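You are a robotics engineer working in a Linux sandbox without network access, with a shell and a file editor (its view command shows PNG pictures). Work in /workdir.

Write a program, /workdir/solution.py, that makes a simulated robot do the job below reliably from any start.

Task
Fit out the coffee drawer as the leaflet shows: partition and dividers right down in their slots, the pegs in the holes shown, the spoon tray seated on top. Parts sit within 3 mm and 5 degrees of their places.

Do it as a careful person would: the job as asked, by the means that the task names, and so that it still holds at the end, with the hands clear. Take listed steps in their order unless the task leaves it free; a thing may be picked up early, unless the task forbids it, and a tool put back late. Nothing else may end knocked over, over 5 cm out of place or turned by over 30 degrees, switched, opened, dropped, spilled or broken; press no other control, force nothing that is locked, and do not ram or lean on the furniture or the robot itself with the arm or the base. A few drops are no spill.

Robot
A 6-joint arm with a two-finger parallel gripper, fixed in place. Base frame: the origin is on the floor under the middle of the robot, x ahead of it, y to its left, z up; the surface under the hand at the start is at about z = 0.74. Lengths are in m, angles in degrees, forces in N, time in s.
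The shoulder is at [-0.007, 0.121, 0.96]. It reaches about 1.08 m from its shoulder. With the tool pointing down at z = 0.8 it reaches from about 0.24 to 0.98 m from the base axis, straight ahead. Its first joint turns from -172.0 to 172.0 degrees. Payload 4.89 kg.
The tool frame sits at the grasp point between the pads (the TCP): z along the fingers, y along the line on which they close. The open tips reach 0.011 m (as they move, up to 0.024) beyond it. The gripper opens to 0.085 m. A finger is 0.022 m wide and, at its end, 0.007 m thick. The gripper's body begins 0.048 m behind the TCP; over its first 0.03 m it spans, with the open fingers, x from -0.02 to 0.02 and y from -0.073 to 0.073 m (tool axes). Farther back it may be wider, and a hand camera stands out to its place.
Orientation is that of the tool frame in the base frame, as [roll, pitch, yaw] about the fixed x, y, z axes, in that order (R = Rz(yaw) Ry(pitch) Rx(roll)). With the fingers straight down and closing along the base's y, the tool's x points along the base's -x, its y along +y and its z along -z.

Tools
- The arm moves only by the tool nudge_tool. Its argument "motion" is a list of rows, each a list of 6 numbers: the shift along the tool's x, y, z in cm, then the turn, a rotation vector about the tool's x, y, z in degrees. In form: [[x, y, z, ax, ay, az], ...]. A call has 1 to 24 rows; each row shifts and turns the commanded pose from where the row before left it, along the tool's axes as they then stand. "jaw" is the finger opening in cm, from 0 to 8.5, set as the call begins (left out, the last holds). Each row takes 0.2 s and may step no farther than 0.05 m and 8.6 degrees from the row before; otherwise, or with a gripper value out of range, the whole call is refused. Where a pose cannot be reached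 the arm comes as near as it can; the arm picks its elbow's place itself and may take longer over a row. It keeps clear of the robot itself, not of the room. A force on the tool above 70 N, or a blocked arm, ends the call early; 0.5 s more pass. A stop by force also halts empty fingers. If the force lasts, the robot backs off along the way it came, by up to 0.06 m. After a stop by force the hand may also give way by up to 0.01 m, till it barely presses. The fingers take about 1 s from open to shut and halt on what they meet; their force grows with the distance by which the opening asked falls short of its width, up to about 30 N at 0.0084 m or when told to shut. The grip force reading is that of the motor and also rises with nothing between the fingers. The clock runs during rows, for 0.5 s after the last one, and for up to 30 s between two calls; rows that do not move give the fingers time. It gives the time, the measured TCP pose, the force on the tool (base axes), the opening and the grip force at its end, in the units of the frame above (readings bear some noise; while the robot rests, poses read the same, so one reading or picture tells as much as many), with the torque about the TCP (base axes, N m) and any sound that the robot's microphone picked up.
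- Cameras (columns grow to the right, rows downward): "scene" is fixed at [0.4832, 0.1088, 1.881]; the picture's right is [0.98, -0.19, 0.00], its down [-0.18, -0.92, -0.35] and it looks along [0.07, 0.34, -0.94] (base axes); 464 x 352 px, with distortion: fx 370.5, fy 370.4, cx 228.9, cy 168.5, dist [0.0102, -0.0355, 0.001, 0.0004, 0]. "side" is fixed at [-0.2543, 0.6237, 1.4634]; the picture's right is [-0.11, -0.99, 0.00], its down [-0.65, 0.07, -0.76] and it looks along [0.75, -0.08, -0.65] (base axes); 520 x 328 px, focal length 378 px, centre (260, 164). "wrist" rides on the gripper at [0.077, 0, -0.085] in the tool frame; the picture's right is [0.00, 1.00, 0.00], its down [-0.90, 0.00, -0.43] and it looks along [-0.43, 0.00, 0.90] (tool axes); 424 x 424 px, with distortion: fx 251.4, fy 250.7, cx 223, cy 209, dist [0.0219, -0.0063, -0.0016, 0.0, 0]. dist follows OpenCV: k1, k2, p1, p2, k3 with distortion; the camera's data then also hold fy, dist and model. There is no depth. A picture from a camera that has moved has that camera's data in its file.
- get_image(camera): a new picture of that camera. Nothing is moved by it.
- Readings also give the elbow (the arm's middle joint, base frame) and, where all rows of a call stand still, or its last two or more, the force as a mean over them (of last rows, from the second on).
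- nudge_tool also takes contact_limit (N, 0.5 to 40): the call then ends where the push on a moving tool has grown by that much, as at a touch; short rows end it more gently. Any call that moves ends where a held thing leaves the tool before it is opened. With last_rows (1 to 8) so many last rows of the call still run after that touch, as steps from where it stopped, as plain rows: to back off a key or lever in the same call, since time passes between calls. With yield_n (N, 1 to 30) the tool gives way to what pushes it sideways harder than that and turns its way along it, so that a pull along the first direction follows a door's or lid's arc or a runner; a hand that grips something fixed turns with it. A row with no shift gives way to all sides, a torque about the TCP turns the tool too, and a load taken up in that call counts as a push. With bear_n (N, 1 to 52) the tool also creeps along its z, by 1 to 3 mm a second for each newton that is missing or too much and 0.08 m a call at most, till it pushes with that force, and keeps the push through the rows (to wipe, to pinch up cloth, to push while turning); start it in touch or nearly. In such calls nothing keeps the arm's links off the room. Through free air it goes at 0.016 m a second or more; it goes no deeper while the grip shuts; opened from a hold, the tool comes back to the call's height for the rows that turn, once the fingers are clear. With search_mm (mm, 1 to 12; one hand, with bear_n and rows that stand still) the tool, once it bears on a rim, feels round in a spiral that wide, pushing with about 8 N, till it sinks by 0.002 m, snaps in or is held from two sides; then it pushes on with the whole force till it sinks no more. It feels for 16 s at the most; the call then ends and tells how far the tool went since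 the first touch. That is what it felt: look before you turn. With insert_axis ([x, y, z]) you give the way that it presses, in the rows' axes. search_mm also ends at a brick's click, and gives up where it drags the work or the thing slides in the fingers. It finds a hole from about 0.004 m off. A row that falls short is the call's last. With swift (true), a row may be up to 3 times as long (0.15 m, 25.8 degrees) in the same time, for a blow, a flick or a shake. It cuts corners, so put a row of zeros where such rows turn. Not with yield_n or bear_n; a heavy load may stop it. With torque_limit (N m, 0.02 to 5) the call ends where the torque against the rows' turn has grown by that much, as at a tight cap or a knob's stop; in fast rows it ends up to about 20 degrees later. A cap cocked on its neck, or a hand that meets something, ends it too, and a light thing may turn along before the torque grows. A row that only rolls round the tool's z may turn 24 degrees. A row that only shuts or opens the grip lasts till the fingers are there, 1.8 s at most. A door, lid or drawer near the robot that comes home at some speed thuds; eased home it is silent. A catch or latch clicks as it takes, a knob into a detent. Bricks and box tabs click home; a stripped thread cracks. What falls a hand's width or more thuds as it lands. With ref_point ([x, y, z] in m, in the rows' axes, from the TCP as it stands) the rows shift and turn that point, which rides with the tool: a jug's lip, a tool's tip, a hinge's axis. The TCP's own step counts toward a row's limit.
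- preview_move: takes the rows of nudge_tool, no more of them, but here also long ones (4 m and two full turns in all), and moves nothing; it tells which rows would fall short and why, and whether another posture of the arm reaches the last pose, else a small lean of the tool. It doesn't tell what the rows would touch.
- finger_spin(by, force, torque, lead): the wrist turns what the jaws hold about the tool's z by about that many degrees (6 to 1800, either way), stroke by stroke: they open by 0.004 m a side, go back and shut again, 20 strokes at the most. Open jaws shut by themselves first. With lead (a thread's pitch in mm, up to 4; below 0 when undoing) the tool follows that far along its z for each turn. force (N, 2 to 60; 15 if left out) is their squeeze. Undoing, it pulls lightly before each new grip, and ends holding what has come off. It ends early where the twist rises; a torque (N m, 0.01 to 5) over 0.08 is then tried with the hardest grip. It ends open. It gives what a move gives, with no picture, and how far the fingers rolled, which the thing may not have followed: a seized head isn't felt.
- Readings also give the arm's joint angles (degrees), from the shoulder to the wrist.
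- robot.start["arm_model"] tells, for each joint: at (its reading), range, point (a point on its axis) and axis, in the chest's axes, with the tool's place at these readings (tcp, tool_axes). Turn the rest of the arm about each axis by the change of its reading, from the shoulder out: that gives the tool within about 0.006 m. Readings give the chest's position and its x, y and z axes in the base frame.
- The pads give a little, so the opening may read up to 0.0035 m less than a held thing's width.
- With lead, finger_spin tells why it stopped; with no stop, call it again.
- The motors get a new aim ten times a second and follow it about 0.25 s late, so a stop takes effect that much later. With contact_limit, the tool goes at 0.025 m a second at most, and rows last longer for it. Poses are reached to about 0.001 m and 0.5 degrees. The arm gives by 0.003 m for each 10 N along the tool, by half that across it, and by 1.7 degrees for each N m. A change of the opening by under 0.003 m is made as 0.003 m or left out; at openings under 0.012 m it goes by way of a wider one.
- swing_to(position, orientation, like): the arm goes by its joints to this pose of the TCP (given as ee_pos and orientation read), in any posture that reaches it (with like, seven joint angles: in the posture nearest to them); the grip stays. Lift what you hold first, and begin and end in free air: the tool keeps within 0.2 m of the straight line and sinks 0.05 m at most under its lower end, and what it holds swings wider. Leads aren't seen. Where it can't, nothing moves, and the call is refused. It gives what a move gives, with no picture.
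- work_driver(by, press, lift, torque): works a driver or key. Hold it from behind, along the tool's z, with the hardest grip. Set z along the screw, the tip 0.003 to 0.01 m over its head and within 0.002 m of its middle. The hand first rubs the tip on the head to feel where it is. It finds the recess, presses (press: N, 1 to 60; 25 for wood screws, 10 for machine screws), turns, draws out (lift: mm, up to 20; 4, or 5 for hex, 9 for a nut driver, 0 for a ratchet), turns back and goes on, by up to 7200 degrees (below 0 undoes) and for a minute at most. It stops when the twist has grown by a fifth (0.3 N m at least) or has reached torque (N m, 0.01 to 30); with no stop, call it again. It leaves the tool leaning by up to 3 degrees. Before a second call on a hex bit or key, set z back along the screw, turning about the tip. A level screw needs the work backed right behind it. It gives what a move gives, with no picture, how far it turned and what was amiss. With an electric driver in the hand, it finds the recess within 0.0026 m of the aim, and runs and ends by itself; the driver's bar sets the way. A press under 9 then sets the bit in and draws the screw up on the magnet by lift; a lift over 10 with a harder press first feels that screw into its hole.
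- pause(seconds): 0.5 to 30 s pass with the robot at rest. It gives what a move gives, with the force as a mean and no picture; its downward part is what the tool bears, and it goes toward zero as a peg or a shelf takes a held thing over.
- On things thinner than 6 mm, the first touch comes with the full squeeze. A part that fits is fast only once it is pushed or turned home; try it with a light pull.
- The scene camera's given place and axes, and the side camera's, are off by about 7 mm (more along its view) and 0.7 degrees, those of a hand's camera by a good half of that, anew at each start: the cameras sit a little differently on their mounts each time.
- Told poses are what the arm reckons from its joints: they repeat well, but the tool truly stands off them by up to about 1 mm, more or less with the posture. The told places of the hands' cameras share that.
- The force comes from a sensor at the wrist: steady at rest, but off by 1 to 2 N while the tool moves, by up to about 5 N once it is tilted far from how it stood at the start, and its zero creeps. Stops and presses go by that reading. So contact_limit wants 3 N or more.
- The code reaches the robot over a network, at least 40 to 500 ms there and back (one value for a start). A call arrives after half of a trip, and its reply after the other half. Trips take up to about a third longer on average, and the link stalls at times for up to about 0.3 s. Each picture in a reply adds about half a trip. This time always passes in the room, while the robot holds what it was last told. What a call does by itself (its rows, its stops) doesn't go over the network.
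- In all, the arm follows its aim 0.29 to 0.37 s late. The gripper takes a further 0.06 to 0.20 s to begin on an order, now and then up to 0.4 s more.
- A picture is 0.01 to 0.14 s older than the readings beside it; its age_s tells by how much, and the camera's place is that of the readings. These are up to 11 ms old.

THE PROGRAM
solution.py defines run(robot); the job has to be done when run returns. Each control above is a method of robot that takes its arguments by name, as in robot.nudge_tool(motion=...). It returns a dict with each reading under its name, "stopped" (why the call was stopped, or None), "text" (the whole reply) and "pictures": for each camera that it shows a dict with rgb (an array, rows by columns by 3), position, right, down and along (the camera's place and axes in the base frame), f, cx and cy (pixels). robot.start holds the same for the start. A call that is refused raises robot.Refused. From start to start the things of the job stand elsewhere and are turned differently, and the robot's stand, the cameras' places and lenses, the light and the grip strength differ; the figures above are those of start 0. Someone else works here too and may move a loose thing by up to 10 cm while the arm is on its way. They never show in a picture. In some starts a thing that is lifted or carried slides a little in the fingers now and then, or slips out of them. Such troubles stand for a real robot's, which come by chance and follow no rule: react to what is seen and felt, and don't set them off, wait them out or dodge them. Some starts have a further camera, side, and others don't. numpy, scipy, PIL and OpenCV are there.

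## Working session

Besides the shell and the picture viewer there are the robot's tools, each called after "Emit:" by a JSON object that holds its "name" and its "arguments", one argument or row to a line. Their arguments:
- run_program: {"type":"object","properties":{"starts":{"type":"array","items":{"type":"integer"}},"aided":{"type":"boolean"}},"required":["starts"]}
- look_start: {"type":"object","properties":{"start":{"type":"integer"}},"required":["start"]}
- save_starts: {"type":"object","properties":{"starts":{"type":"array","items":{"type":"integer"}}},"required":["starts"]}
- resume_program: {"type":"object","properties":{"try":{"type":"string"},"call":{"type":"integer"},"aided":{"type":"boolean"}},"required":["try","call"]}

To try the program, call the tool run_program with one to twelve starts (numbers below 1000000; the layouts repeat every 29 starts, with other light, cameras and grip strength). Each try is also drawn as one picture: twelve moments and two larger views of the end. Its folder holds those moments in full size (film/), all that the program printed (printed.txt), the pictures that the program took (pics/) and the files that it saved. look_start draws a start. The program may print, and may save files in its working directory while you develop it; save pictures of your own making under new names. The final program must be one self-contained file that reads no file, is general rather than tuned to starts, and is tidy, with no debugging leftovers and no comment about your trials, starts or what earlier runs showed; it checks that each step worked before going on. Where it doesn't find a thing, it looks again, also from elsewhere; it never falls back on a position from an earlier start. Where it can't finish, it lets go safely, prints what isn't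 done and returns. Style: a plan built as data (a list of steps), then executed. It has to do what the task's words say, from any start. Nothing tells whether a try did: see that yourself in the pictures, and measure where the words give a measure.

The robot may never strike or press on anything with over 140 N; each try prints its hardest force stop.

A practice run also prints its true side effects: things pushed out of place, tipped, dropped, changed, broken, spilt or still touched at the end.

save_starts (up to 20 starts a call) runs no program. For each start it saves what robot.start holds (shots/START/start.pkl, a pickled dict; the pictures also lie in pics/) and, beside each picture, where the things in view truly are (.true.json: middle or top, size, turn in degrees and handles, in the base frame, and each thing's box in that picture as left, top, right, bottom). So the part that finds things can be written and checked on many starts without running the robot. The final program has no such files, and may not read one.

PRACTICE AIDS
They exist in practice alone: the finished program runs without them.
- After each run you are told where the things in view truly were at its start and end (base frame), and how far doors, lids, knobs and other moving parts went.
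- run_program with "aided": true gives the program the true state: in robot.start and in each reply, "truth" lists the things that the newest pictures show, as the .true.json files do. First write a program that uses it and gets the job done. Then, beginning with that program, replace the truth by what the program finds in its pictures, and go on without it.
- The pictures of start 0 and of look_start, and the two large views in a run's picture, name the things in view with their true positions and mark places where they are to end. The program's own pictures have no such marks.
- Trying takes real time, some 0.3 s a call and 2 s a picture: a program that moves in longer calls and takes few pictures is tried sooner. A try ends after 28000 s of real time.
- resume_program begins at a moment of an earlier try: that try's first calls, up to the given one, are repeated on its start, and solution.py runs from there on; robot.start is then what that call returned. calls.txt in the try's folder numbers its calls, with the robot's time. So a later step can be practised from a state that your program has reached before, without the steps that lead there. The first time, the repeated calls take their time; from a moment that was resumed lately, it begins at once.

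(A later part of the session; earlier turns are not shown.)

```bash
cd /workdir; cat src/50_cell.py src/55_grasp.py src/60_survey.py
```

```text
# ------------------------------------------------------------------------- moving and looking

CAMERA = np.array([0.077, 0.0, -0.085])
WORK_LAYER = Box.spanning((-2, 2), (-2, 2), (TABLE_Z, 0.812))


class Cell:
    """The arm, its hand camera and what is known to stand round it."""

    def __init__(self, robot):
        self.robot, self.arm, self.kinematics = robot, Arm(robot), Kinematics(robot.start)
        first = View(robot.start["pictures"]["wrist"])
        self.tool_from_camera = inv(first.told) @ self.arm.pose
        self.correction, self.tint = np.eye(4), None
        self.fixtures = {"unseen": [Box.spanning((-2, 2), (-2, 2), (TABLE_Z, 0.85))]}
        self.parts, self.held, self.shunned = [], None, []

    def boxes(self, *ignored):
        fixed = [box for name, boxes in self.fixtures.items() if name not in ignored for box in boxes]
        return fixed + [box for part in self.parts if part not in ignored for box in part.boxes]

    def spheres(self, gap=None, held=None):
        spheres, held = hand_spheres(round(self.arm.gap if gap is None else gap, 3)), held or self.held
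        if held:
            own = part_spheres(held.kind)
            spheres = np.vstack([spheres, np.c_[moved(held.pose, own[:, :3]), own[:, 3]]])
        return spheres

    def clearance(self, poses, gap=None, ignored=(), held=None):
        return self.kinematics.clearance(poses, self.spheres(gap, held), self.boxes(*ignored))

    def bearing(self, position):
        return self.kinematics.bearing(position)

    def hub(self, bearing):
        """A pose in free air between the robot and the work."""
        x, y = moved(turn(z=bearing), (0.48, 0, 0))[:2] + self.kinematics.base[:2]
        return hand_pose((x, y, 1.03), bearing)

    def route(self, goal, margin):
        """Waypoints of the shortest free way to goal, or None.  Long stretches are flown above the work."""
        nodes = [self.arm.aim, goal, self.hub((self.bearing(self.arm.aim[:3, 3]) + self.bearing(goal[:3, 3])) / 2)]
        for end in nodes[:2]:
            inward = shift(*moved(turn(z=self.bearing(end[:3, 3])), (-0.04, 0, 0)))
            nodes += [shift(z=rise) @ end for rise in (0.04, 0.08, 0.13, 0.2)]
            nodes += [inward @ shift(z=rise) @ end for rise in (0.05, 0.11)]
            nodes += [shift(z=0.04) @ end @ shift(z=-0.08), self.hub(self.bearing(end[:3, 3]))]
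        room, spheres, boxes = self.clearance(nodes), self.spheres(), self.boxes()
        lengths = np.array([[np.dot(apart(a, b), (1, 0.002)) + 0.05 for b in nodes] for a in nodes])
        lengths[:, room < -0.5] = np.inf

        def free(a, b):
            poses = between(nodes[a], nodes[b], 0.008, 2.5)
            needed = [max(room[end], -0.01) - 0.001 + 0.05 * norm(poses[:, :3, 3] - nodes[end][:3, 3], axis=1)
                      for end in (0, 1)]
            long = norm(nodes[a][:2, 3] - nodes[b][:2, 3]) > 0.09 or apart(nodes[a], nodes[b])[1] > 30
            gaps = self.kinematics.clearance(poses, spheres, boxes + [WORK_LAYER] * int(long))
            return (gaps >= np.minimum(np.minimum(*needed), margin)).all()

        queue, reached = [(0.0, [0])], set()
        while queue:
            length, path = heapq.heappop(queue)
            if path[-1] in reached or (len(path) > 1 and not free(*path[-2:])):
                continue
            if path[-1] == 1:
                return [nodes[k] for k in path[1:]]
            reached.add(path[-1])
            for k in np.flatnonzero(np.isfinite(lengths[path[-1]])):
                heapq.heappush(queue, (length + lengths[path[-1], k], path + [int(k)]))
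        return None

    def glide(self, *goals):
        if not self.arm.glide(*goals):
            raise Trouble(self.arm.reading["stopped"])

    def go(self, goal):
        waypoints = self.route(goal, 0.025) or self.route(goal, 0.003)
        if waypoints is None:
            raise Trouble("no free way")
        self.glide(*waypoints)
        self.arm.retrim()

    def feel(self, goal, limit, step=0.004):
        """Tells whether the tool got to goal without a touch."""
        arrived = self.arm.feel(goal, limit, step)
        if not arrived and "as was asked" not in self.arm.reading["stopped"]:
            raise Trouble(self.arm.reading["stopped"])
        return arrived

    def look(self):
        view = View(self.robot.get_image(camera="wrist")["pictures"]["wrist"], self.tint, self.correction)
        view.tool = view.told @ self.tool_from_camera
        for box in hand_boxes(self.arm.gap):
            view.free[view.cover(box.at(view.tool).corners, 2)] = 0
        return view

    @staticmethod
    def viewpoint(target, heading, tilt, distance):
        """The tool pose that shows target from this distance, in the open part of the picture."""
        pose = hand_pose((0, 0, 0), heading, tilt)
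        return shift(*target - moved(pose, CAMERA + distance * np.array([-0.23, 0, 0.973]))) @ pose

    def look_from(self, poses):
        """Takes a picture from the first of these poses that can be reached; None if there is none."""
        poses = np.array(poses)
        for pose in poses[self.clearance(poses) > 0.015]:
            if self.route(pose, 0.003):
                self.go(pose)
                return self.look()
        return None

    def look_at(self, target, heading, tilt, distance):
        """Looks at a point from as near the wished viewpoint as there is room for."""
        changes = lattice(np.arange(-90, 91, 15), (-10, 0, 10, 20, 30, 40), (0, 0.03, 0.06, 0.1))
        changes = changes[np.argsort(norm(changes / (30, 10, 0.04), axis=1), kind="stable")]
        return self.look_from([self.viewpoint(target, *change + (heading, tilt, distance)) for change in changes])


# ------------------------------------------------------------------------------ choosing grips

LIFT, LEAST_GAP = 0.03, 0.002

Grip = namedtuple("Grip", "tool width opening cost")
Transfer = namedtuple("Transfer", "part grip turn place score")


def grip_at(tip, tilt, width, play, cost):
    """A grip in a part's frame, with the middle of the finger tips at this point."""
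    return Grip(hand_pose(tip, 0, tilt) @ shift(z=-tip_reach(width)), width, width + play, cost)


def peg_grips():
    """Grips across a peg, from its head or its side, and at a pinch from its pin's side or end to end."""
    width, top = 2 * PEG_RADIUS, PEG_BODY / 2
    for tilt, depth, play in product((0, 20, 25, *range(30, 141, 10)), (0.029, 0.020, 0.042), (0.022, 0.009)):
        lean, upright = np.sin(np.radians(tilt)), abs(np.cos(np.radians(tilt)))
        cost = tilt / 10 + abs(depth - 0.029) * 100 + 2 * (play < 0.02)
        for sign in (1, -1)[:1 + (tilt > 0)]:
            yield grip_at((sign * 0.013 * lean, 0, top - depth), sign * tilt, width, play, cost)
            if tilt >= 40:
                yield grip_at((sign * (0.009 - 0.011 * upright), 0, top - depth), sign * tilt, width, play, cost + 0.5)
    for aside, past in product((0, -0.004, 0.004, -0.008, 0.008), (0.009, 0.006)):
        grip = grip_at((aside, 0, -past), 0, PEG_BODY + PIN_LENGTH, 0.012, 14 + 100 * (abs(aside) - past))
        yield grip._replace(tool=shift(z=-PIN_LENGTH / 2) @ turn(x=90) @ grip.tool)


@cache
def grips_for(kind):
    """The ways to hold a part, least awkward first."""
    (length, _, top), width = kind.half, kind.size[1]
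    if kind is PEG:
        grips = peg_grips()
    elif kind in (TRAY, BLOCK):
        grips = [grip_at((along, 0, top - 0.016 + 0.011 * abs(np.sin(np.radians(tilt)))), tilt, width, 0.016,
                         abs(tilt) / 10 + abs(along + 0.016) * 50)
                 for tilt, along in product((0, 15, -15, 25, -25, 35, -35), (-0.016, -0.045, -0.075, 0.04, 0.075))]
    else:
        grips = [grip_at((0.088 - length, 0, top - depth), 0, width, 0.014, -100 * depth) for depth in (0.026, 0.020)]
    return sorted(grips, key=lambda grip: grip.cost)


def approach(tool):
    """Where the hand waits before it closes in on a part."""
    return shift(z=0.012) @ tool @ shift(z=-0.035)


def plan_transfer(cell, part, places):
    """The best way to take a part and set it down at one of these poses, or None."""
    turns, best = part.kind.turns, None

    def merits(tools, grip):
        gaps = np.full(len(tools), 0.01)
        for gap, poses in ((grip.opening, tools), (grip.width, tools), (grip.opening, approach(tools)),
                           (grip.width, shift(z=LIFT) @ tools)):
            good = gaps > LEAST_GAP
            if good.any():
                gaps[good] = np.minimum(gaps[good], cell.clearance(poses[good], gap, [part]))
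        askew = [abs(tool[2, 1]) * 6 + abs(wrapped(yaw_of(tool) + 180 - cell.bearing(tool[:3, 3]))) / 300
                 for tool in tools]
        gaps[[any(np.dot(apart(tool, other), (1, 0.001)) < 0.03 for other in cell.shunned) for tool in tools]] = 0
        return np.where(gaps > LEAST_GAP, 400 * gaps - askew, -np.inf)

    for grip in grips_for(part.kind):
        if best and grip.cost > best.grip.cost + min(8 - best.score - best.grip.cost, 3):
            break
        picks = merits(part.pose @ turns @ grip.tool, grip)
        puts = merits(places @ grip.tool, grip) if np.isfinite(picks.max()) else picks
        score = picks.max() + puts.max() - grip.cost
        if np.isfinite(score) and (best is None or score > best.score):
            best = Transfer(part, grip, turns[picks.argmax()], places[puts.argmax()], score)
    return best


# ------------------------------------------------------------------------ keeping track of things

# Viewpoints in the drawer's frame: x, y, heading, tilt, distance.
HOLE_VIEWS = ((0, 0, 180, 0, 0.21), (0, 0, 135, 25, 0.22), (0, 0, 90, 0, 0.30), (0, 0, 90, 22, 0.23),
              (0, 0, 45, 25, 0.22), (0, 0, 0, 0, 0.21), (0, 0, 0, -15, 0.28))
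RACK_VIEWS = ((-0.47, -0.03, 90, 0, 0.40), (-0.47, 0.0, 150, 10, 0.38))
LOOSE_VIEWS = ((0.25, -0.12, 90, 0, 0.37), (0.27, -0.08, 20, 15, 0.36), (0.27, 0.10, 20, 15, 0.36),
               (0.29, 0.10, 90, 5, 0.37), (0.22, 0.18, 100, 25, 0.35))
RACK_AREA, LOOSE_AREA = ((-0.62, -0.36), (-0.25, 0.22)), ((0.11, 0.50), (-0.34, 0.36))


class Bench:
    """Finds the drawer, the things round it and the parts, and finds parts again that have moved."""

    def __init__(self, cell):
        self.cell, self.drawer, self.rack, self.fitted = cell, None, None, {}

    def loose(self, *kinds):
        return [part for part in self.cell.parts if part.kind in kinds and part not in self.fitted.values()]

    def others(self, part):
        return [other for other in self.cell.parts if other is not part]

    def screens(self, *ignored):
        """What may stand between the camera and a part."""
        parts = [part for part in self.cell.parts if part.kind.colour != "red" and part not in ignored]
        return placed(WALL_BOXES, self.drawer) + self.cell.fixtures["leaflet"] + [box for part in parts for box in part.boxes]

    def sweep(self, spots, z=TABLE_Z):
        views = [self.cell.look_at(moved(self.drawer, (x, y, z)), yaw_of(self.drawer) + heading, tilt, distance)
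                 for x, y, heading, tilt, distance in spots]
        return [view for view in views if view]

    def survey(self):
        """Until the leaflet is found, all the room behind the drawer counts as taken."""
        cell = self.cell
        self.drawer = self.sight_drawer()
        cell.fixtures["leaflet"] = [Box.spanning((-0.40, 0.17), (0.13, 0.5), (TABLE_Z, 1.1)).at(self.drawer)]
        self.measure_drawer()
        self.locate_leaflet()
        self.locate_rack(self.sweep(RACK_VIEWS))
        self.locate_loose(self.sweep(LOOSE_VIEWS), self.drawer, LOOSE_AREA)
        del cell.fixtures["unseen"]

    def sight_drawer(self):
        """A first idea of the drawer's frame, from the fixed camera or else from the hand's."""
        cell, base = self.cell, self.cell.kinematics.base
        scene = View(cell.robot.start["pictures"]["scene"])
        drawer = find_drawer(scene, base, 20)
        aim = cell.bearing(scene.on_plane(scene.centre[None], TABLE_Z)[0])
        for offset in (-40, 40):
            if drawer is None:
                cell.go(cell.hub(aim + offset))
                drawer = find_drawer(View(cell.robot.get_image(camera="scene")["pictures"]["scene"]), base, 16)
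        for offset in (0, 15, -15, 30, -30, 45):
            if drawer is None:
                cell.go(shift(z=0.08) @ cell.hub(aim + offset) @ shift(x=-0.12) @ turn(y=-10))
                drawer = find_drawer(cell.look(), base, 16)
        if drawer is None:
            raise GiveUp("the drawer is not to be seen")
        return drawer

    def measure_drawer(self):
        """Finds the drawer's frame exactly, and with it how the hand camera sits."""
        for _ in range(3):
            sights = [(view, find_drawer(view, self.cell.kinematics.base, 22))
                      for view in self.sweep(HOLE_VIEWS, BOARD_Z)]
            sights = [(view, frame) for view, frame in sights if frame is not None]
            if sights:
                self.drawer = min((frame for _, frame in sights),
                                  key=lambda frame: sum(apart(frame, other)[0] for _, other in sights))
                sights = [(view, frame) for view, frame in sights if apart(frame, self.drawer)[0] < HOLE_PITCH * 0.6]
            if len(sights) >= 4:
                self.cell.correction, drawer, error = calibrate(*zip(*sights))
                note("cal", len(sights), pp(self.cell.correction), pp(drawer), error)
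                return self.set_drawer(level_pose(*drawer[:2, 3], 0, yaw_of(drawer)))
        raise GiveUp("the drawer's holes are not to be seen")

    def locate_leaflet(self):
        for heading in (90, 70, 110):
            leaflet = find_leaflet(self.sweep([(-0.1, 0.25, heading, 48, 0.45)], 0.95), self.drawer)
            if leaflet is not None:
                self.cell.fixtures["leaflet"] = placed(LEAFLET_BOXES, leaflet)
                return

    def locate_rack(self, views):
        """Finds the rack and the plates that are left in it."""
        cell = self.cell
        cell.tint = views[0].tint
        slots = [slot for slot in range(len(RACK_ORDER)) if PLAN[slot].label not in self.fitted]
        yaws = np.arange(0, 360, 2) if self.rack is None else yaw_of(inv(self.drawer) @ self.rack) + np.arange(-60, 61, 2)
        rack, score = search(views, rack_patches(slots), self.drawer, *RACK_AREA, yaws)
        note("rack", pp(inv(self.drawer) @ rack), score)
        if score < 0.4:
            raise Trouble("the rack is not to be seen")
        self.rack, cell.fixtures["rack"] = rack, [RACK_BOX.at(rack)]
        for plate in self.loose(*RACK_ORDER):
            cell.parts.remove(plate)
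        cell.parts += filter(None, (find_racked(views, rack, slot) for slot in slots))

    def track_drawer(self, views):
        """Follows the drawer if it has moved."""
        boxes = self.screens() + [box for part in self.fitted.values() for box in part.boxes]
        fit = fit_pose(views, self.drawer, HOLE_OUTLINES, (0.003, 0.003, 0, 0, 0, 1), (4, 2, 2), boxes)
        note("track", pp(inv(self.drawer) @ fit.pose), fit.support, fit.count)
        if fit.support < 0.6 or np.dot(apart(self.drawer, fit.pose), (1, 0.002)) > 0.0018:
            self.relocate_drawer()

    def relocate_drawer(self):
        base, held = self.cell.kinematics.base, self.cell.held
        views = self.sweep(HOLE_VIEWS[::2], BOARD_Z)
        for view in views if held else ():
            view.free[view.cover(moved(view.tool @ held.pose, held.outline), 4)] = 0
        starts = [self.drawer] + [find_drawer(view, base, 16) for view in views]
        fit = max((fit_pose(views, start, HOLE_OUTLINES, (0.003, 0.003, 0, 0, 0, 1), (6, 3, 2, 2),
                            placed(WALL_BOXES, start)) for start in starts if start is not None),
                  key=lambda fit: fit.merit)
        note("RELOCATE", pp(inv(self.drawer) @ fit.pose), fit.support, fit.count)
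        if fit.support > 0.5 and fit.count > 150:
            self.set_drawer(fit.pose)

    def set_drawer(self, drawer):
        for part in self.fitted.values():
            part.pose = drawer @ inv(self.drawer) @ part.pose
        self.drawer, self.cell.fixtures["drawer"] = drawer, placed(DRAWER_BOXES, drawer)

    def still_there(self, view, part):
        """Where a view shows a part that was known before; None if it has gone."""
        fit = refine([view], part, self.others(part), self.screens(part))
        note("seen", part.kind.name, pp(inv(part.pose) @ fit.pose), fit.support, fit.count)
        return fit.pose if fit.support > 0.55 and fit.count >= 40 else None

    def missing(self, kind):
        return sum(step.kind is kind for step in PLAN) - sum(part.kind is kind for part in self.cell.parts)

    def locate_loose(self, views, frame, area):
        """Checks the loose parts that these views show, and adds those that are missing."""
        parts = self.cell.parts
        for part in self.loose(BLOCK, TRAY, PEG):
            fit = refine(views, part, self.others(part), self.screens(part))
            if fit.count > 60 and fit.support > 0.5:
                part.pose = fit.pose
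            elif sum(view.sees(part.pose[None, :3, 3], self.screens(part))[0] for view in views) > 1:
                parts.remove(part)
        if not self.loose(BLOCK):
            parts += filter(None, [find_block(views, frame, area, self.screens())])
        if self.missing(TRAY):
            parts += filter(None, [find_tray(views, frame, area, parts, self.screens())])
        parts += find_pegs(views, frame, area, parts, self.screens(), self.missing(PEG))
        for part in self.loose(BLOCK, TRAY, PEG):
            note("loose", part.kind.name, pp(inv(self.drawer) @ part.pose))

    def look_round(self, point):
        bearing = self.cell.bearing(point)
        views = [self.cell.look_at(np.r_[point[:2], BOARD_Z], bearing + heading, tilt, 0.33)
                 for heading, tilt in ((-70, 12), (0, 0), (70, 12))]
        return [view for view in views if view]

    def find_again(self, kind, near):
        """Looks for the missing parts of a kind: near a point first, then all over the table."""
        spots = [near] + [moved(self.drawer, (x, y, 0)) for x, y in
                          ((0.3, -0.15), (0.3, 0.15), (0, 0), (0, -0.27), (-0.25, 0), (-0.3, -0.27), (-0.5, 0))]
        if kind in RACK_ORDER:
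            self.locate_rack(self.look_round(self.rack[:3, 3]))
            if self.missing(kind):
                self.look_round(near)
                raise GiveUp(f"a {kind.name} is not to be found")
        for spot in spots:
            if not self.missing(kind):
                return
            views = self.look_round(spot)
            frame, area = shift(*spot[:2]), ((-0.17, 0.17), (-0.17, 0.17))
            self.locate_loose(views, frame, area)
        if self.missing(kind):
            raise GiveUp(f"a {kind.name} is not to be found")
```

```bash
cd /workdir; cat src/65_hand.py src/70_job.py; cat devhead.py dev.py build.py sm.py
```

```text
# ------------------------------------------------------------------ taking, holding and leaving


class Hand:
    """Takes parts, watches how they sit in the fingers, and lets them go."""

    def __init__(self, bench):
        self.bench, self.cell, self.arm = bench, bench.cell, bench.cell.arm
        self.grip = self.origin = self.last_seen = None

    def take(self, transfer):
        cell, arm, part, grip = self.cell, self.arm, transfer.part, transfer.grip
        note("take", part.kind.name, pp(grip.tool), grip.opening, transfer.score)
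        self.last_seen = part.pose[:3, 3].copy()
        arm.set_gap(grip.opening)
        tool = self.close_in(part, transfer.turn @ grip.tool)
        if not cell.feel(tool, 6, 0.005):
            cell.shunned.append(tool)
            cell.glide(approach(tool))
            raise Trouble(f"the hand met something on its way to the {part.kind.name}")
        arm.set_gap(0)
        cell.parts.remove(part)
        if abs(arm.gap - grip.width) > 0.004:
            arm.set_gap(grip.opening)
            cell.glide(approach(tool))
            raise Trouble(f"the fingers missed the {part.kind.name}")
        self.grip, self.origin, cell.held = grip, part.pose @ transfer.turn, Part(part.kind, inv(grip.tool))
        self.slide_to(inv(arm.pose) @ self.origin)
        self.lift_clear()

    def lift_clear(self):
        """Raises the hand straight up until what it holds is out of any slot."""
        poses = np.array([shift(z=rise) @ self.arm.aim for rise in np.arange(LIFT, 0.11, 0.01)])
        self.cell.glide(poses[(self.cell.clearance(poses) > LEAST_GAP).argmax()])

    def close_in(self, part, hold):
        """Comes near a part, looking at it first from clear above and then from close by."""
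        cell = self.cell
        near, spheres = approach(part.pose @ hold), cell.spheres()
        rise = RIM_Z - (moved(near, spheres[:, :3])[:, 2] - spheres[:, 3]).min()
        for height in [rise, 0] if rise > 0.012 and cell.clearance(shift(z=rise) @ near)[0] > 0 else [0]:
            cell.go(shift(z=height) @ approach(part.pose @ hold))
            pose = self.bench.still_there(cell.look(), part)
            if pose is None:
                cell.parts.remove(part)
                raise Trouble(f"the {part.kind.name} is not where it was")
            part.pose = pose
            if cell.clearance(pose @ hold, ignored=[part])[0] < 0:
                raise Trouble(f"the {part.kind.name} has moved out of reach")
        return part.pose @ hold

    def slide_to(self, pose):
        """Takes the held part to sit as near this pose in the tool's frame as the pads allow."""
        held = self.cell.held
        change = pose @ inv(held.pose)
        held.pose = shift(change[0, 3], 0, change[2, 3]) @ turn(y=turn_of(change)[1]) @ held.pose

    def check_hold(self):
        """Looks how the part sits in the fingers.  Of a plate the camera tells only how far along it is held."""
        cell, held, view = self.cell, self.cell.held, self.cell.look()
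        avoid = {view: red_cover(view, cell.parts, 1)} if held.kind.colour == "red" else None
        down = view.tool[:3, :3].T @ -UP
        freedom, starts, least = (0.003, 0.002, 0, 0, 0, 1), [held.pose], 0.002
        if held.kind not in RACK_ORDER:
            freedom, least = (0.005, 0.002, 0.006, 0, 5, 1), 0.003
            starts += [shift(*0.007 * down) @ turn(y=angle) @ held.pose for angle in (-8, 0, 8)]
        fits = [fit_pose([view], start, silhouette(held.kind), freedom, (10, 5, 2, 2), carried=True, avoid=avoid)
                for start in starts]
        fit = max(fits, key=lambda fit: fit.merit + 5 * (fit is fits[0]))
        slide = inv(held.pose) @ fit.pose
        note("inhand", pp(slide), fit.support, fit.count)
        if fit.support > 0.6 and (np.hypot(*slide[(0, 2), 3]) > least or abs(turn_of(slide)[1]) > 4):
            self.slide_to(fit.pose)
            note("SLID")

    def tool_for(self, pose):
        """The tool pose that brings the held part to this pose."""
        return pose @ inv(self.cell.held.pose)

    @property
    def part_pose(self):
        return self.arm.pose @ self.cell.held.pose

    def let_go(self):
        cell, arm = self.cell, self.arm
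        part = Part(cell.held.kind, self.part_pose)
        arm.set_gap(self.grip.opening)
        cell.held, self.last_seen = None, part.pose[:3, 3].copy()
        cell.parts.append(part)
        cell.glide(approach(arm.aim))
        return part

    def set_down(self, place):
        """Stands the held part on the table or in the rack, pressing it level."""
        kind = self.cell.held.kind
        self.cell.go(shift(z=LIFT + 0.02) @ self.tool_for(place))
        if kind not in RACK_ORDER:
            self.check_hold()
        self.cell.feel(shift(z=LIFT) @ self.tool_for(place), 10)
        self.cell.feel(shift(z=-0.008) @ self.tool_for(place), 5 if kind is PEG else 10)
        self.let_go().pose = place

    def note_loss(self):
        """Forgets a part that has left the fingers; tells whether one has."""
        cell, arm = self.cell, self.arm
        arm.rest()
        lost = cell.held is not None and abs(arm.gap - self.grip.width) > 0.004
        if lost:
            note("LOST", cell.held.kind.name, pp(inv(self.bench.drawer) @ self.part_pose))
            self.last_seen, cell.held = self.part_pose[:3, 3], None
        return lost


# -------------------------------------------------------------------------------------- fitting

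GIVE, HOME = 0.0003, 0.003

# The heights above its seat from which a part is felt in, and those at which side loads are eased.
FUNNEL = (0.082, 0.071, 0.069, 0.067, 0.065, 0.062, 0.054, 0.030)
STAGES = {PARTITION: FUNNEL, LONG: FUNNEL, CROSS: (0.084, 0.058, 0.043, 0.028, 0.018), PEG: (0.020,), TRAY: (0.026,)}


class Fitter:
    """Feels the held part into its place."""

    def __init__(self, hand):
        self.hand, self.cell, self.arm = hand, hand.cell, hand.arm

    def insert(self, place):
        """Tells whether the part went to this place in the drawer; if not, it is left held above it."""
        hand, cell, kind = self.hand, self.cell, self.cell.held.kind
        for attempt in range(3):
            if attempt == 2:
                hand.bench.relocate_drawer()
            if kind in RACK_ORDER:
                self.level()
            goal = hand.bench.drawer @ place
            cell.go(shift(z=STAGES[kind][0] + 0.022) @ hand.tool_for(goal))
            hand.check_hold()
            if self.feel_in(goal):
                return True
            cell.glide(shift(z=STAGES[kind][0] + 0.04 + (goal - hand.part_pose)[2, 3]) @ self.arm.aim)
        return False

    def level(self):
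        """Presses the held plate on a flat top of the drawer, so that it sits square and at a known depth."""
        hand, cell, kind = self.hand, self.cell, self.cell.held.kind
        top = level_pose(LANE_X, -0.127, PANEL_Z, 0) if kind is CROSS else level_pose(-0.2815, 0, RIM_Z, 90)
        rest = hand.bench.drawer @ top @ shift(z=kind.half[2])
        cell.go(shift(z=0.045) @ hand.tool_for(rest))
        if cell.feel(shift(z=-0.015) @ hand.tool_for(rest), 10):
            raise Trouble(f"the {kind.name} met nothing")
        note("level", pp(inv(rest) @ hand.part_pose), self.arm.reading["wrist_force"])
        hand.slide_to(inv(self.arm.pose) @ rest @ shift(x=(inv(rest) @ hand.part_pose)[0, 3]))
        cell.glide(shift(z=LIFT) @ self.arm.aim)

    def feel_in(self, place):
        arm, kind = self.arm, self.cell.held.kind
        (hover, *stages), seat = STAGES[kind], self.hand.tool_for(place)
        self.cell.glide(shift(z=hover + 0.016) @ seat)
        arm.retrim()
        if not self.cell.feel(shift(z=hover) @ seat, 6):
            return False
        zero = arm.load
        if kind is CROSS:
            seat = self.butt_against_partition(place)
        for stage in stages:
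            seat, arrived = self.ease_to(seat, stage, zero)
            if not arrived:
                self.hand.slide_to(inv(seat) @ place)
                return False
        self.cell.feel(shift(z=-0.008) @ seat, 12 if stages else 5)
        note("lowered", [0, 0], (arm.pose - seat)[2, 3] * 1000)
        if (arm.pose - seat)[2, 3] < HOME or stages:
            return (arm.pose - seat)[2, 3] < HOME
        arm.rest(2, bear_n=10, search_mm=7, insert_axis=[float(value) for value in -arm.aim[2, :3]])
        note("SEARCH", pp(inv(seat) @ arm.pose), arm.reading["stopped"])
        if "left the tool" in str(arm.reading["stopped"]):
            raise Trouble(arm.reading["stopped"])
        return (arm.pose - seat)[2, 3] < HOME or "it sank" in str(arm.reading["stopped"])

    def butt_against_partition(self, place):
        """Dips the divider's end below the partition's top, touches the partition, and levels it there."""
        corner = shift(CROSS.half[0], 0, -CROSS.half[2])

        def dipped(gap, height, pitch=5):
            return self.hand.tool_for(place @ corner @ shift(-gap, 0, height) @ turn(y=pitch) @ inv(corner))

        self.cell.glide(dipped(0.005, 0.080))
        self.cell.feel(dipped(0.005, 0.064), 4)
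        self.cell.feel(dipped(-0.005, 0.064), 3, 0.001)
        gap = -(inv(place @ corner) @ self.hand.part_pose @ corner)[0, 3] + 0.0001
        note("butt", gap * 1000)
        self.cell.feel(dipped(gap + 0.0003, 0.066, 0), 6)
        return self.hand.tool_for(place @ shift(x=-gap))

    def ease_to(self, seat, height, zero):
        """Lowers a plate to this height, giving way to side loads: the eased seat, and whether it got there."""
        for _ in range(4):
            arrived = self.cell.feel(shift(z=height) @ seat, 6)
            load = self.arm.load - zero
            note("  stage", height, arrived, round((self.arm.pose - seat)[2, 3] * 1000, 1), (seat[:3, :3].T @ load[:3]).round(1), (seat[:3, :3].T @ load[3:]).round(2))
            side = load[:3] * (1, 1, 0)
            if norm(side) < 1.4 and abs(load[5]) < 0.1:
                break
            give = GIVE * side * (1 + 1 / max(norm(side), 1))
            seat = shift(*seat[:3, 3] + give) @ turn(z=3 * load[5]) @ shift(*-seat[:3, 3]) @ seat
        return seat, arrived and load[2] < 4


# ------------------------------------------------------------------------------------- the job

ATTEMPTS = 10


class Job:
    """Carries out the plan's steps, checking each."""

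    def __init__(self, robot):
        self.cell = Cell(robot)
        self.arm, self.bench = self.cell.arm, Bench(self.cell)
        self.hand = Hand(self.bench)
        self.fitter = Fitter(self.hand)

    def carry_out(self, step):
        for _ in range(ATTEMPTS):
            try:
                if self.attempt(step):
                    return
            except Trouble as trouble:
                note("TROUBLE", step.label, trouble)
                self.hand.note_loss()
        raise GiveUp(f"the {step.label} would not go in")

    def attempt(self, step):
        bench, hand = self.bench, self.hand
        if self.cell.held:
            self.put_back()
        if bench.missing(step.kind):
            if self.over_drawer(hand.last_seen) and self.inspect(step):
                return True
            bench.find_again(step.kind, hand.last_seen)
        place = bench.drawer @ step.place
        parts = bench.loose(step.kind)
        places = place[None] if step.kind in RACK_ORDER else place @ step.kind.turns
        transfer = self.best_transfer(parts[:1] if step.kind in RACK_ORDER else parts, places)
        if transfer is None:
            self.restage(parts, places)
            return False
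        hand.take(transfer)
        if not self.fitter.insert(inv(bench.drawer) @ transfer.place):
            return False
        self.cell.parts.remove(hand.let_go())
        return self.inspect(step)

    def over_drawer(self, point):
        return point is not None and FLOOR_BOX.at(self.bench.drawer).distance(np.r_[point[:2], FLOOR_Z]) < 0.005

    def best_transfer(self, parts, places):
        """Of parts of one kind, the easiest to bring to one of the places; those standing go first."""
        transfers = []
        for part in sorted(parts, key=lambda part: -round(part.pose[2, 2])):
            if not transfers or part.pose[2, 2] > 0.5:
                transfers += filter(None, [plan_transfer(self.cell, part, places)])
        return max(transfers, key=lambda transfer: transfer.score, default=None)

    def put_back(self):
        """Returns the held part to where it came from, so that it can be taken afresh."""
        note("PUT BACK")
        self.hand.set_down(self.hand.origin)

    # --- making a part easier to take

    def free_places(self, kind):
        """Poses on bare table in front of the drawer in which a part could rest."""
        view, = self.bench.sweep([(0.05, -0.25, 90, 0, 0.4)])
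        rest = shift(z=TABLE_Z + PEG_RADIUS) @ LYING if kind is PEG else shift(z=TABLE_Z + TRAY_FEET + kind.half[2])
        margin = np.vstack([ring(radius, TABLE_Z) for radius in np.arange(0.01, max(kind.half) + 0.03, 0.01)])
        for x, y in product((0.1, 0.2, 0.0, -0.1), (-0.24, -0.28)):
            spot = self.bench.drawer @ shift(x, y)
            pixels = view.project(moved(spot, margin))
            if (view.read(view.marks["warm"], pixels) < 0).mean() > 0.9:
                yield from (spot @ turn(z=yaw) @ rest for yaw in (270, 240, 300, 210, 330, 180, 0))

    def restage(self, parts, places):
        """Moves a part that no grip brings home to open table, from where one does."""
        kind, cell = parts[0].kind, self.cell
        note("restage")
        for spot in self.free_places(kind):
            for part in parts:
                start, part.pose = part.pose, spot
                onward = plan_transfer(cell, part, places)
                part.pose = start
                transfer = onward and plan_transfer(cell, part, spot @ kind.turns)
                if transfer:
                    self.hand.take(transfer)
                    self.hand.set_down(transfer.place)
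                    return
                if onward and self.make_room(part, spot @ kind.turns):
                    return
        raise GiveUp(f"no grip reaches the {kind.name}")

    def make_room(self, part, places):
        """Shifts the block a little if that frees a part."""
        for block in self.bench.loose(BLOCK):
            start = block.pose
            away = np.sign(moved(inv(start), part.pose[:3, 3])[1])
            for along, across in product((0, 0.02, -0.02), (0.015, 0.025)):
                block.pose = goal = start @ shift(along, -away * across)
                spheres = part_spheres(BLOCK)
                fits = all((box.distance(moved(goal, spheres[:, :3])) > 0.005).all() for box in self.cell.boxes(block, part))
                frees = fits and plan_transfer(self.cell, part, places)
                block.pose = start
                transfer = frees and plan_transfer(self.cell, block, goal @ BLOCK.turns)
                if transfer:
                    note("make room", along, across)
                    self.hand.take(transfer._replace(place=goal @ transfer.turn))
                    self.hand.set_down(goal @ transfer.turn)
                    return True
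        return False

    # --- checking

    def inspect(self, step):
        """Looks from three sides whether the step's part sits in its place."""
        bench = self.bench
        x, y, z = moved(step.place, step.kind.half[2] * UP)
        views = bench.sweep([(x, y, heading, 22, 0.24) for heading in (175, 90, 5)], z)
        bench.track_drawer(views)
        part = Part(step.kind, bench.drawer @ step.place)
        fit = refine(views, part, bench.others(part), bench.screens(), (0.002, 0.002, 0.004, 1, 1, 1), (4, 2, 2))
        error = inv(part.pose) @ fit.pose
        note("verify", step.label, pp(error), fit.support, fit.count)
        if fit.support < 0.5 or norm(error[:2, 3]) > 0.005 or error[2, 3] > 0.003:
            note("NOT SEATED")
            return False
        self.cell.parts.append(part)
        bench.fitted[step.label] = part
        return True


def run(robot):
    job = Job(robot)
    try:
        job.bench.survey()
        for step in PLAN:
            job.carry_out(step)
    except (Trouble, GiveUp) as trouble:
        print("Stopped:", trouble)
        note("Stopped:", trouble)
    job.cell.go(job.cell.hub(job.cell.bearing(job.arm.pose[:3, 3])))
    left = [step.label for step in PLAN if step.label not in job.bench.fitted]
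    print("Not done: " + ", ".join(left) if left else "The drawer is fitted out.")


# ---------------- development only
import pickle as _pickle, time as _time, builtins as _b, traceback as _tb
_log = open('log.txt', 'a')
def log(*a):
    _log.write(' '.join(str(np.round(x, 4).tolist()) if isinstance(x, (np.ndarray, float, np.floating)) else str(x) for x in a) + '\n'); _log.flush()
def pp(T):
    return f"{(T[:3,3]*1000).round(1).tolist()} {turn_of(T).round(2).tolist()}"
class Rec:
    def __init__(s, r):
        s._r = r; s.start = r.start; s.Refused = r.Refused; s.n = 0; s.truth = r.start.get('truth'); s.gap = r.start['finger_gap']
        _pickle.dump(dict(r.start), open('start.pkl', 'wb'))
    def __getattr__(s, name):
        f = getattr(s._r, name)
        def call(**kw):
            r = f(**kw); s.n += 1
            if name == 'get_image':
                s.truth = r.get('truth')
                p = dict(list(r['pictures'].values())[0]); p['rgb'] = cv2.imencode('.png', p['rgb'])[1]; p['truth'] = s.truth; p['gap'] = s.gap
                _pickle.dump(p, open(f'v{s.n:03d}.pkl', 'wb'))
                log(f'#{s.n} image', kw['camera'])
            else:
                s.gap = r.get('finger_gap', s.gap)
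                k = {a: b for a, b in kw.items() if a != 'motion'}
                log(f"#{s.n} {name[:5]} rows={len(kw.get('motion', []))} {k or ''} t={r.get('clock')} p={r.get('ee_pos')} o={r.get('orientation')} F={r.get('wrist_force')} M={r.get('moment')} gap={r.get('finger_gap')} g={r.get('grip_force')} J={r.get('joint angles')}",
                    ('STOP ' + str(r['stopped'])) if r.get('stopped') else '', {a: b for a, b in r.items() if a not in ('clock','ee_pos','orientation','wrist_force','moment','finger_gap','grip_force','joint angles','stopped','text','pictures','truth','elbow','chest position','chest axes')} or '')
            return r
        return call

note = log
_run = run
def run(robot):
    try:
        _run(Rec(robot))
    except Exception:
        log(_tb.format_exc()); print(_tb.format_exc())
import glob,sys
src=''.join(open(f).read() for f in sorted(glob.glob('/workdir/src/[0-9]*.py')))
open('/workdir/core.py','w').write(src)
if len(sys.argv)>1 and sys.argv[1]!='final': src+=''.join(open('/workdir/'+f).read() for f in sys.argv[1:])
if len(sys.argv)>1: open('/workdir/solution.py','w').write(src)
import sys,re,glob
# one-screen summary of runs
for run in sys.argv[1:]:
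    L=open(run+'/log.txt').read().split('\n'); n=0; out=[]
    for l in L:
        if l.startswith('#'):
            n=int(l.split()[0][1:])
            if 'STOP' in l and 'as was asked' not in l: out.append(f'#{n} '+l[l.index('STOP'):][:60])
            continue
        s=l.replace(', ',',')
        if l.startswith(('TROUBLE','LOST','SLID','PUT','NOT','Stopped','restage','make','Trace','caught','FOUND','ASTRAY','SEARCH','RELOC')) or 'Error' in l:
            out.append(f'#{n} '+s[:110]+(' '+prev if l.startswith(('SLID','NOT')) else ''))
        if l.startswith(('inhand','verify')): prev=s
        if l.startswith('take'): kind=l.split('[')[0][5:]
        if l.startswith('  stage') and 'False' in l: out.append(f'#{n} {kind}'+s[7:60])
        if l.startswith('lowered') and float(l.split()[-1])>2.5: out.append(f'#{n} {kind}{s[8:-3]}')
        if l.startswith('level'):
            z=float(re.findall(r'-?[\d.]+',l)[2])
            if abs(z)>2: out.append(f'#{n} {kind}level z {z}')
    print('==',run,n,'calls;',open(run+'/printed.txt').read().strip().replace('\n',' | ')[-200:])
    for o in out[:int(__import__('os').environ.get('N',25))]: print('  ',o)
```

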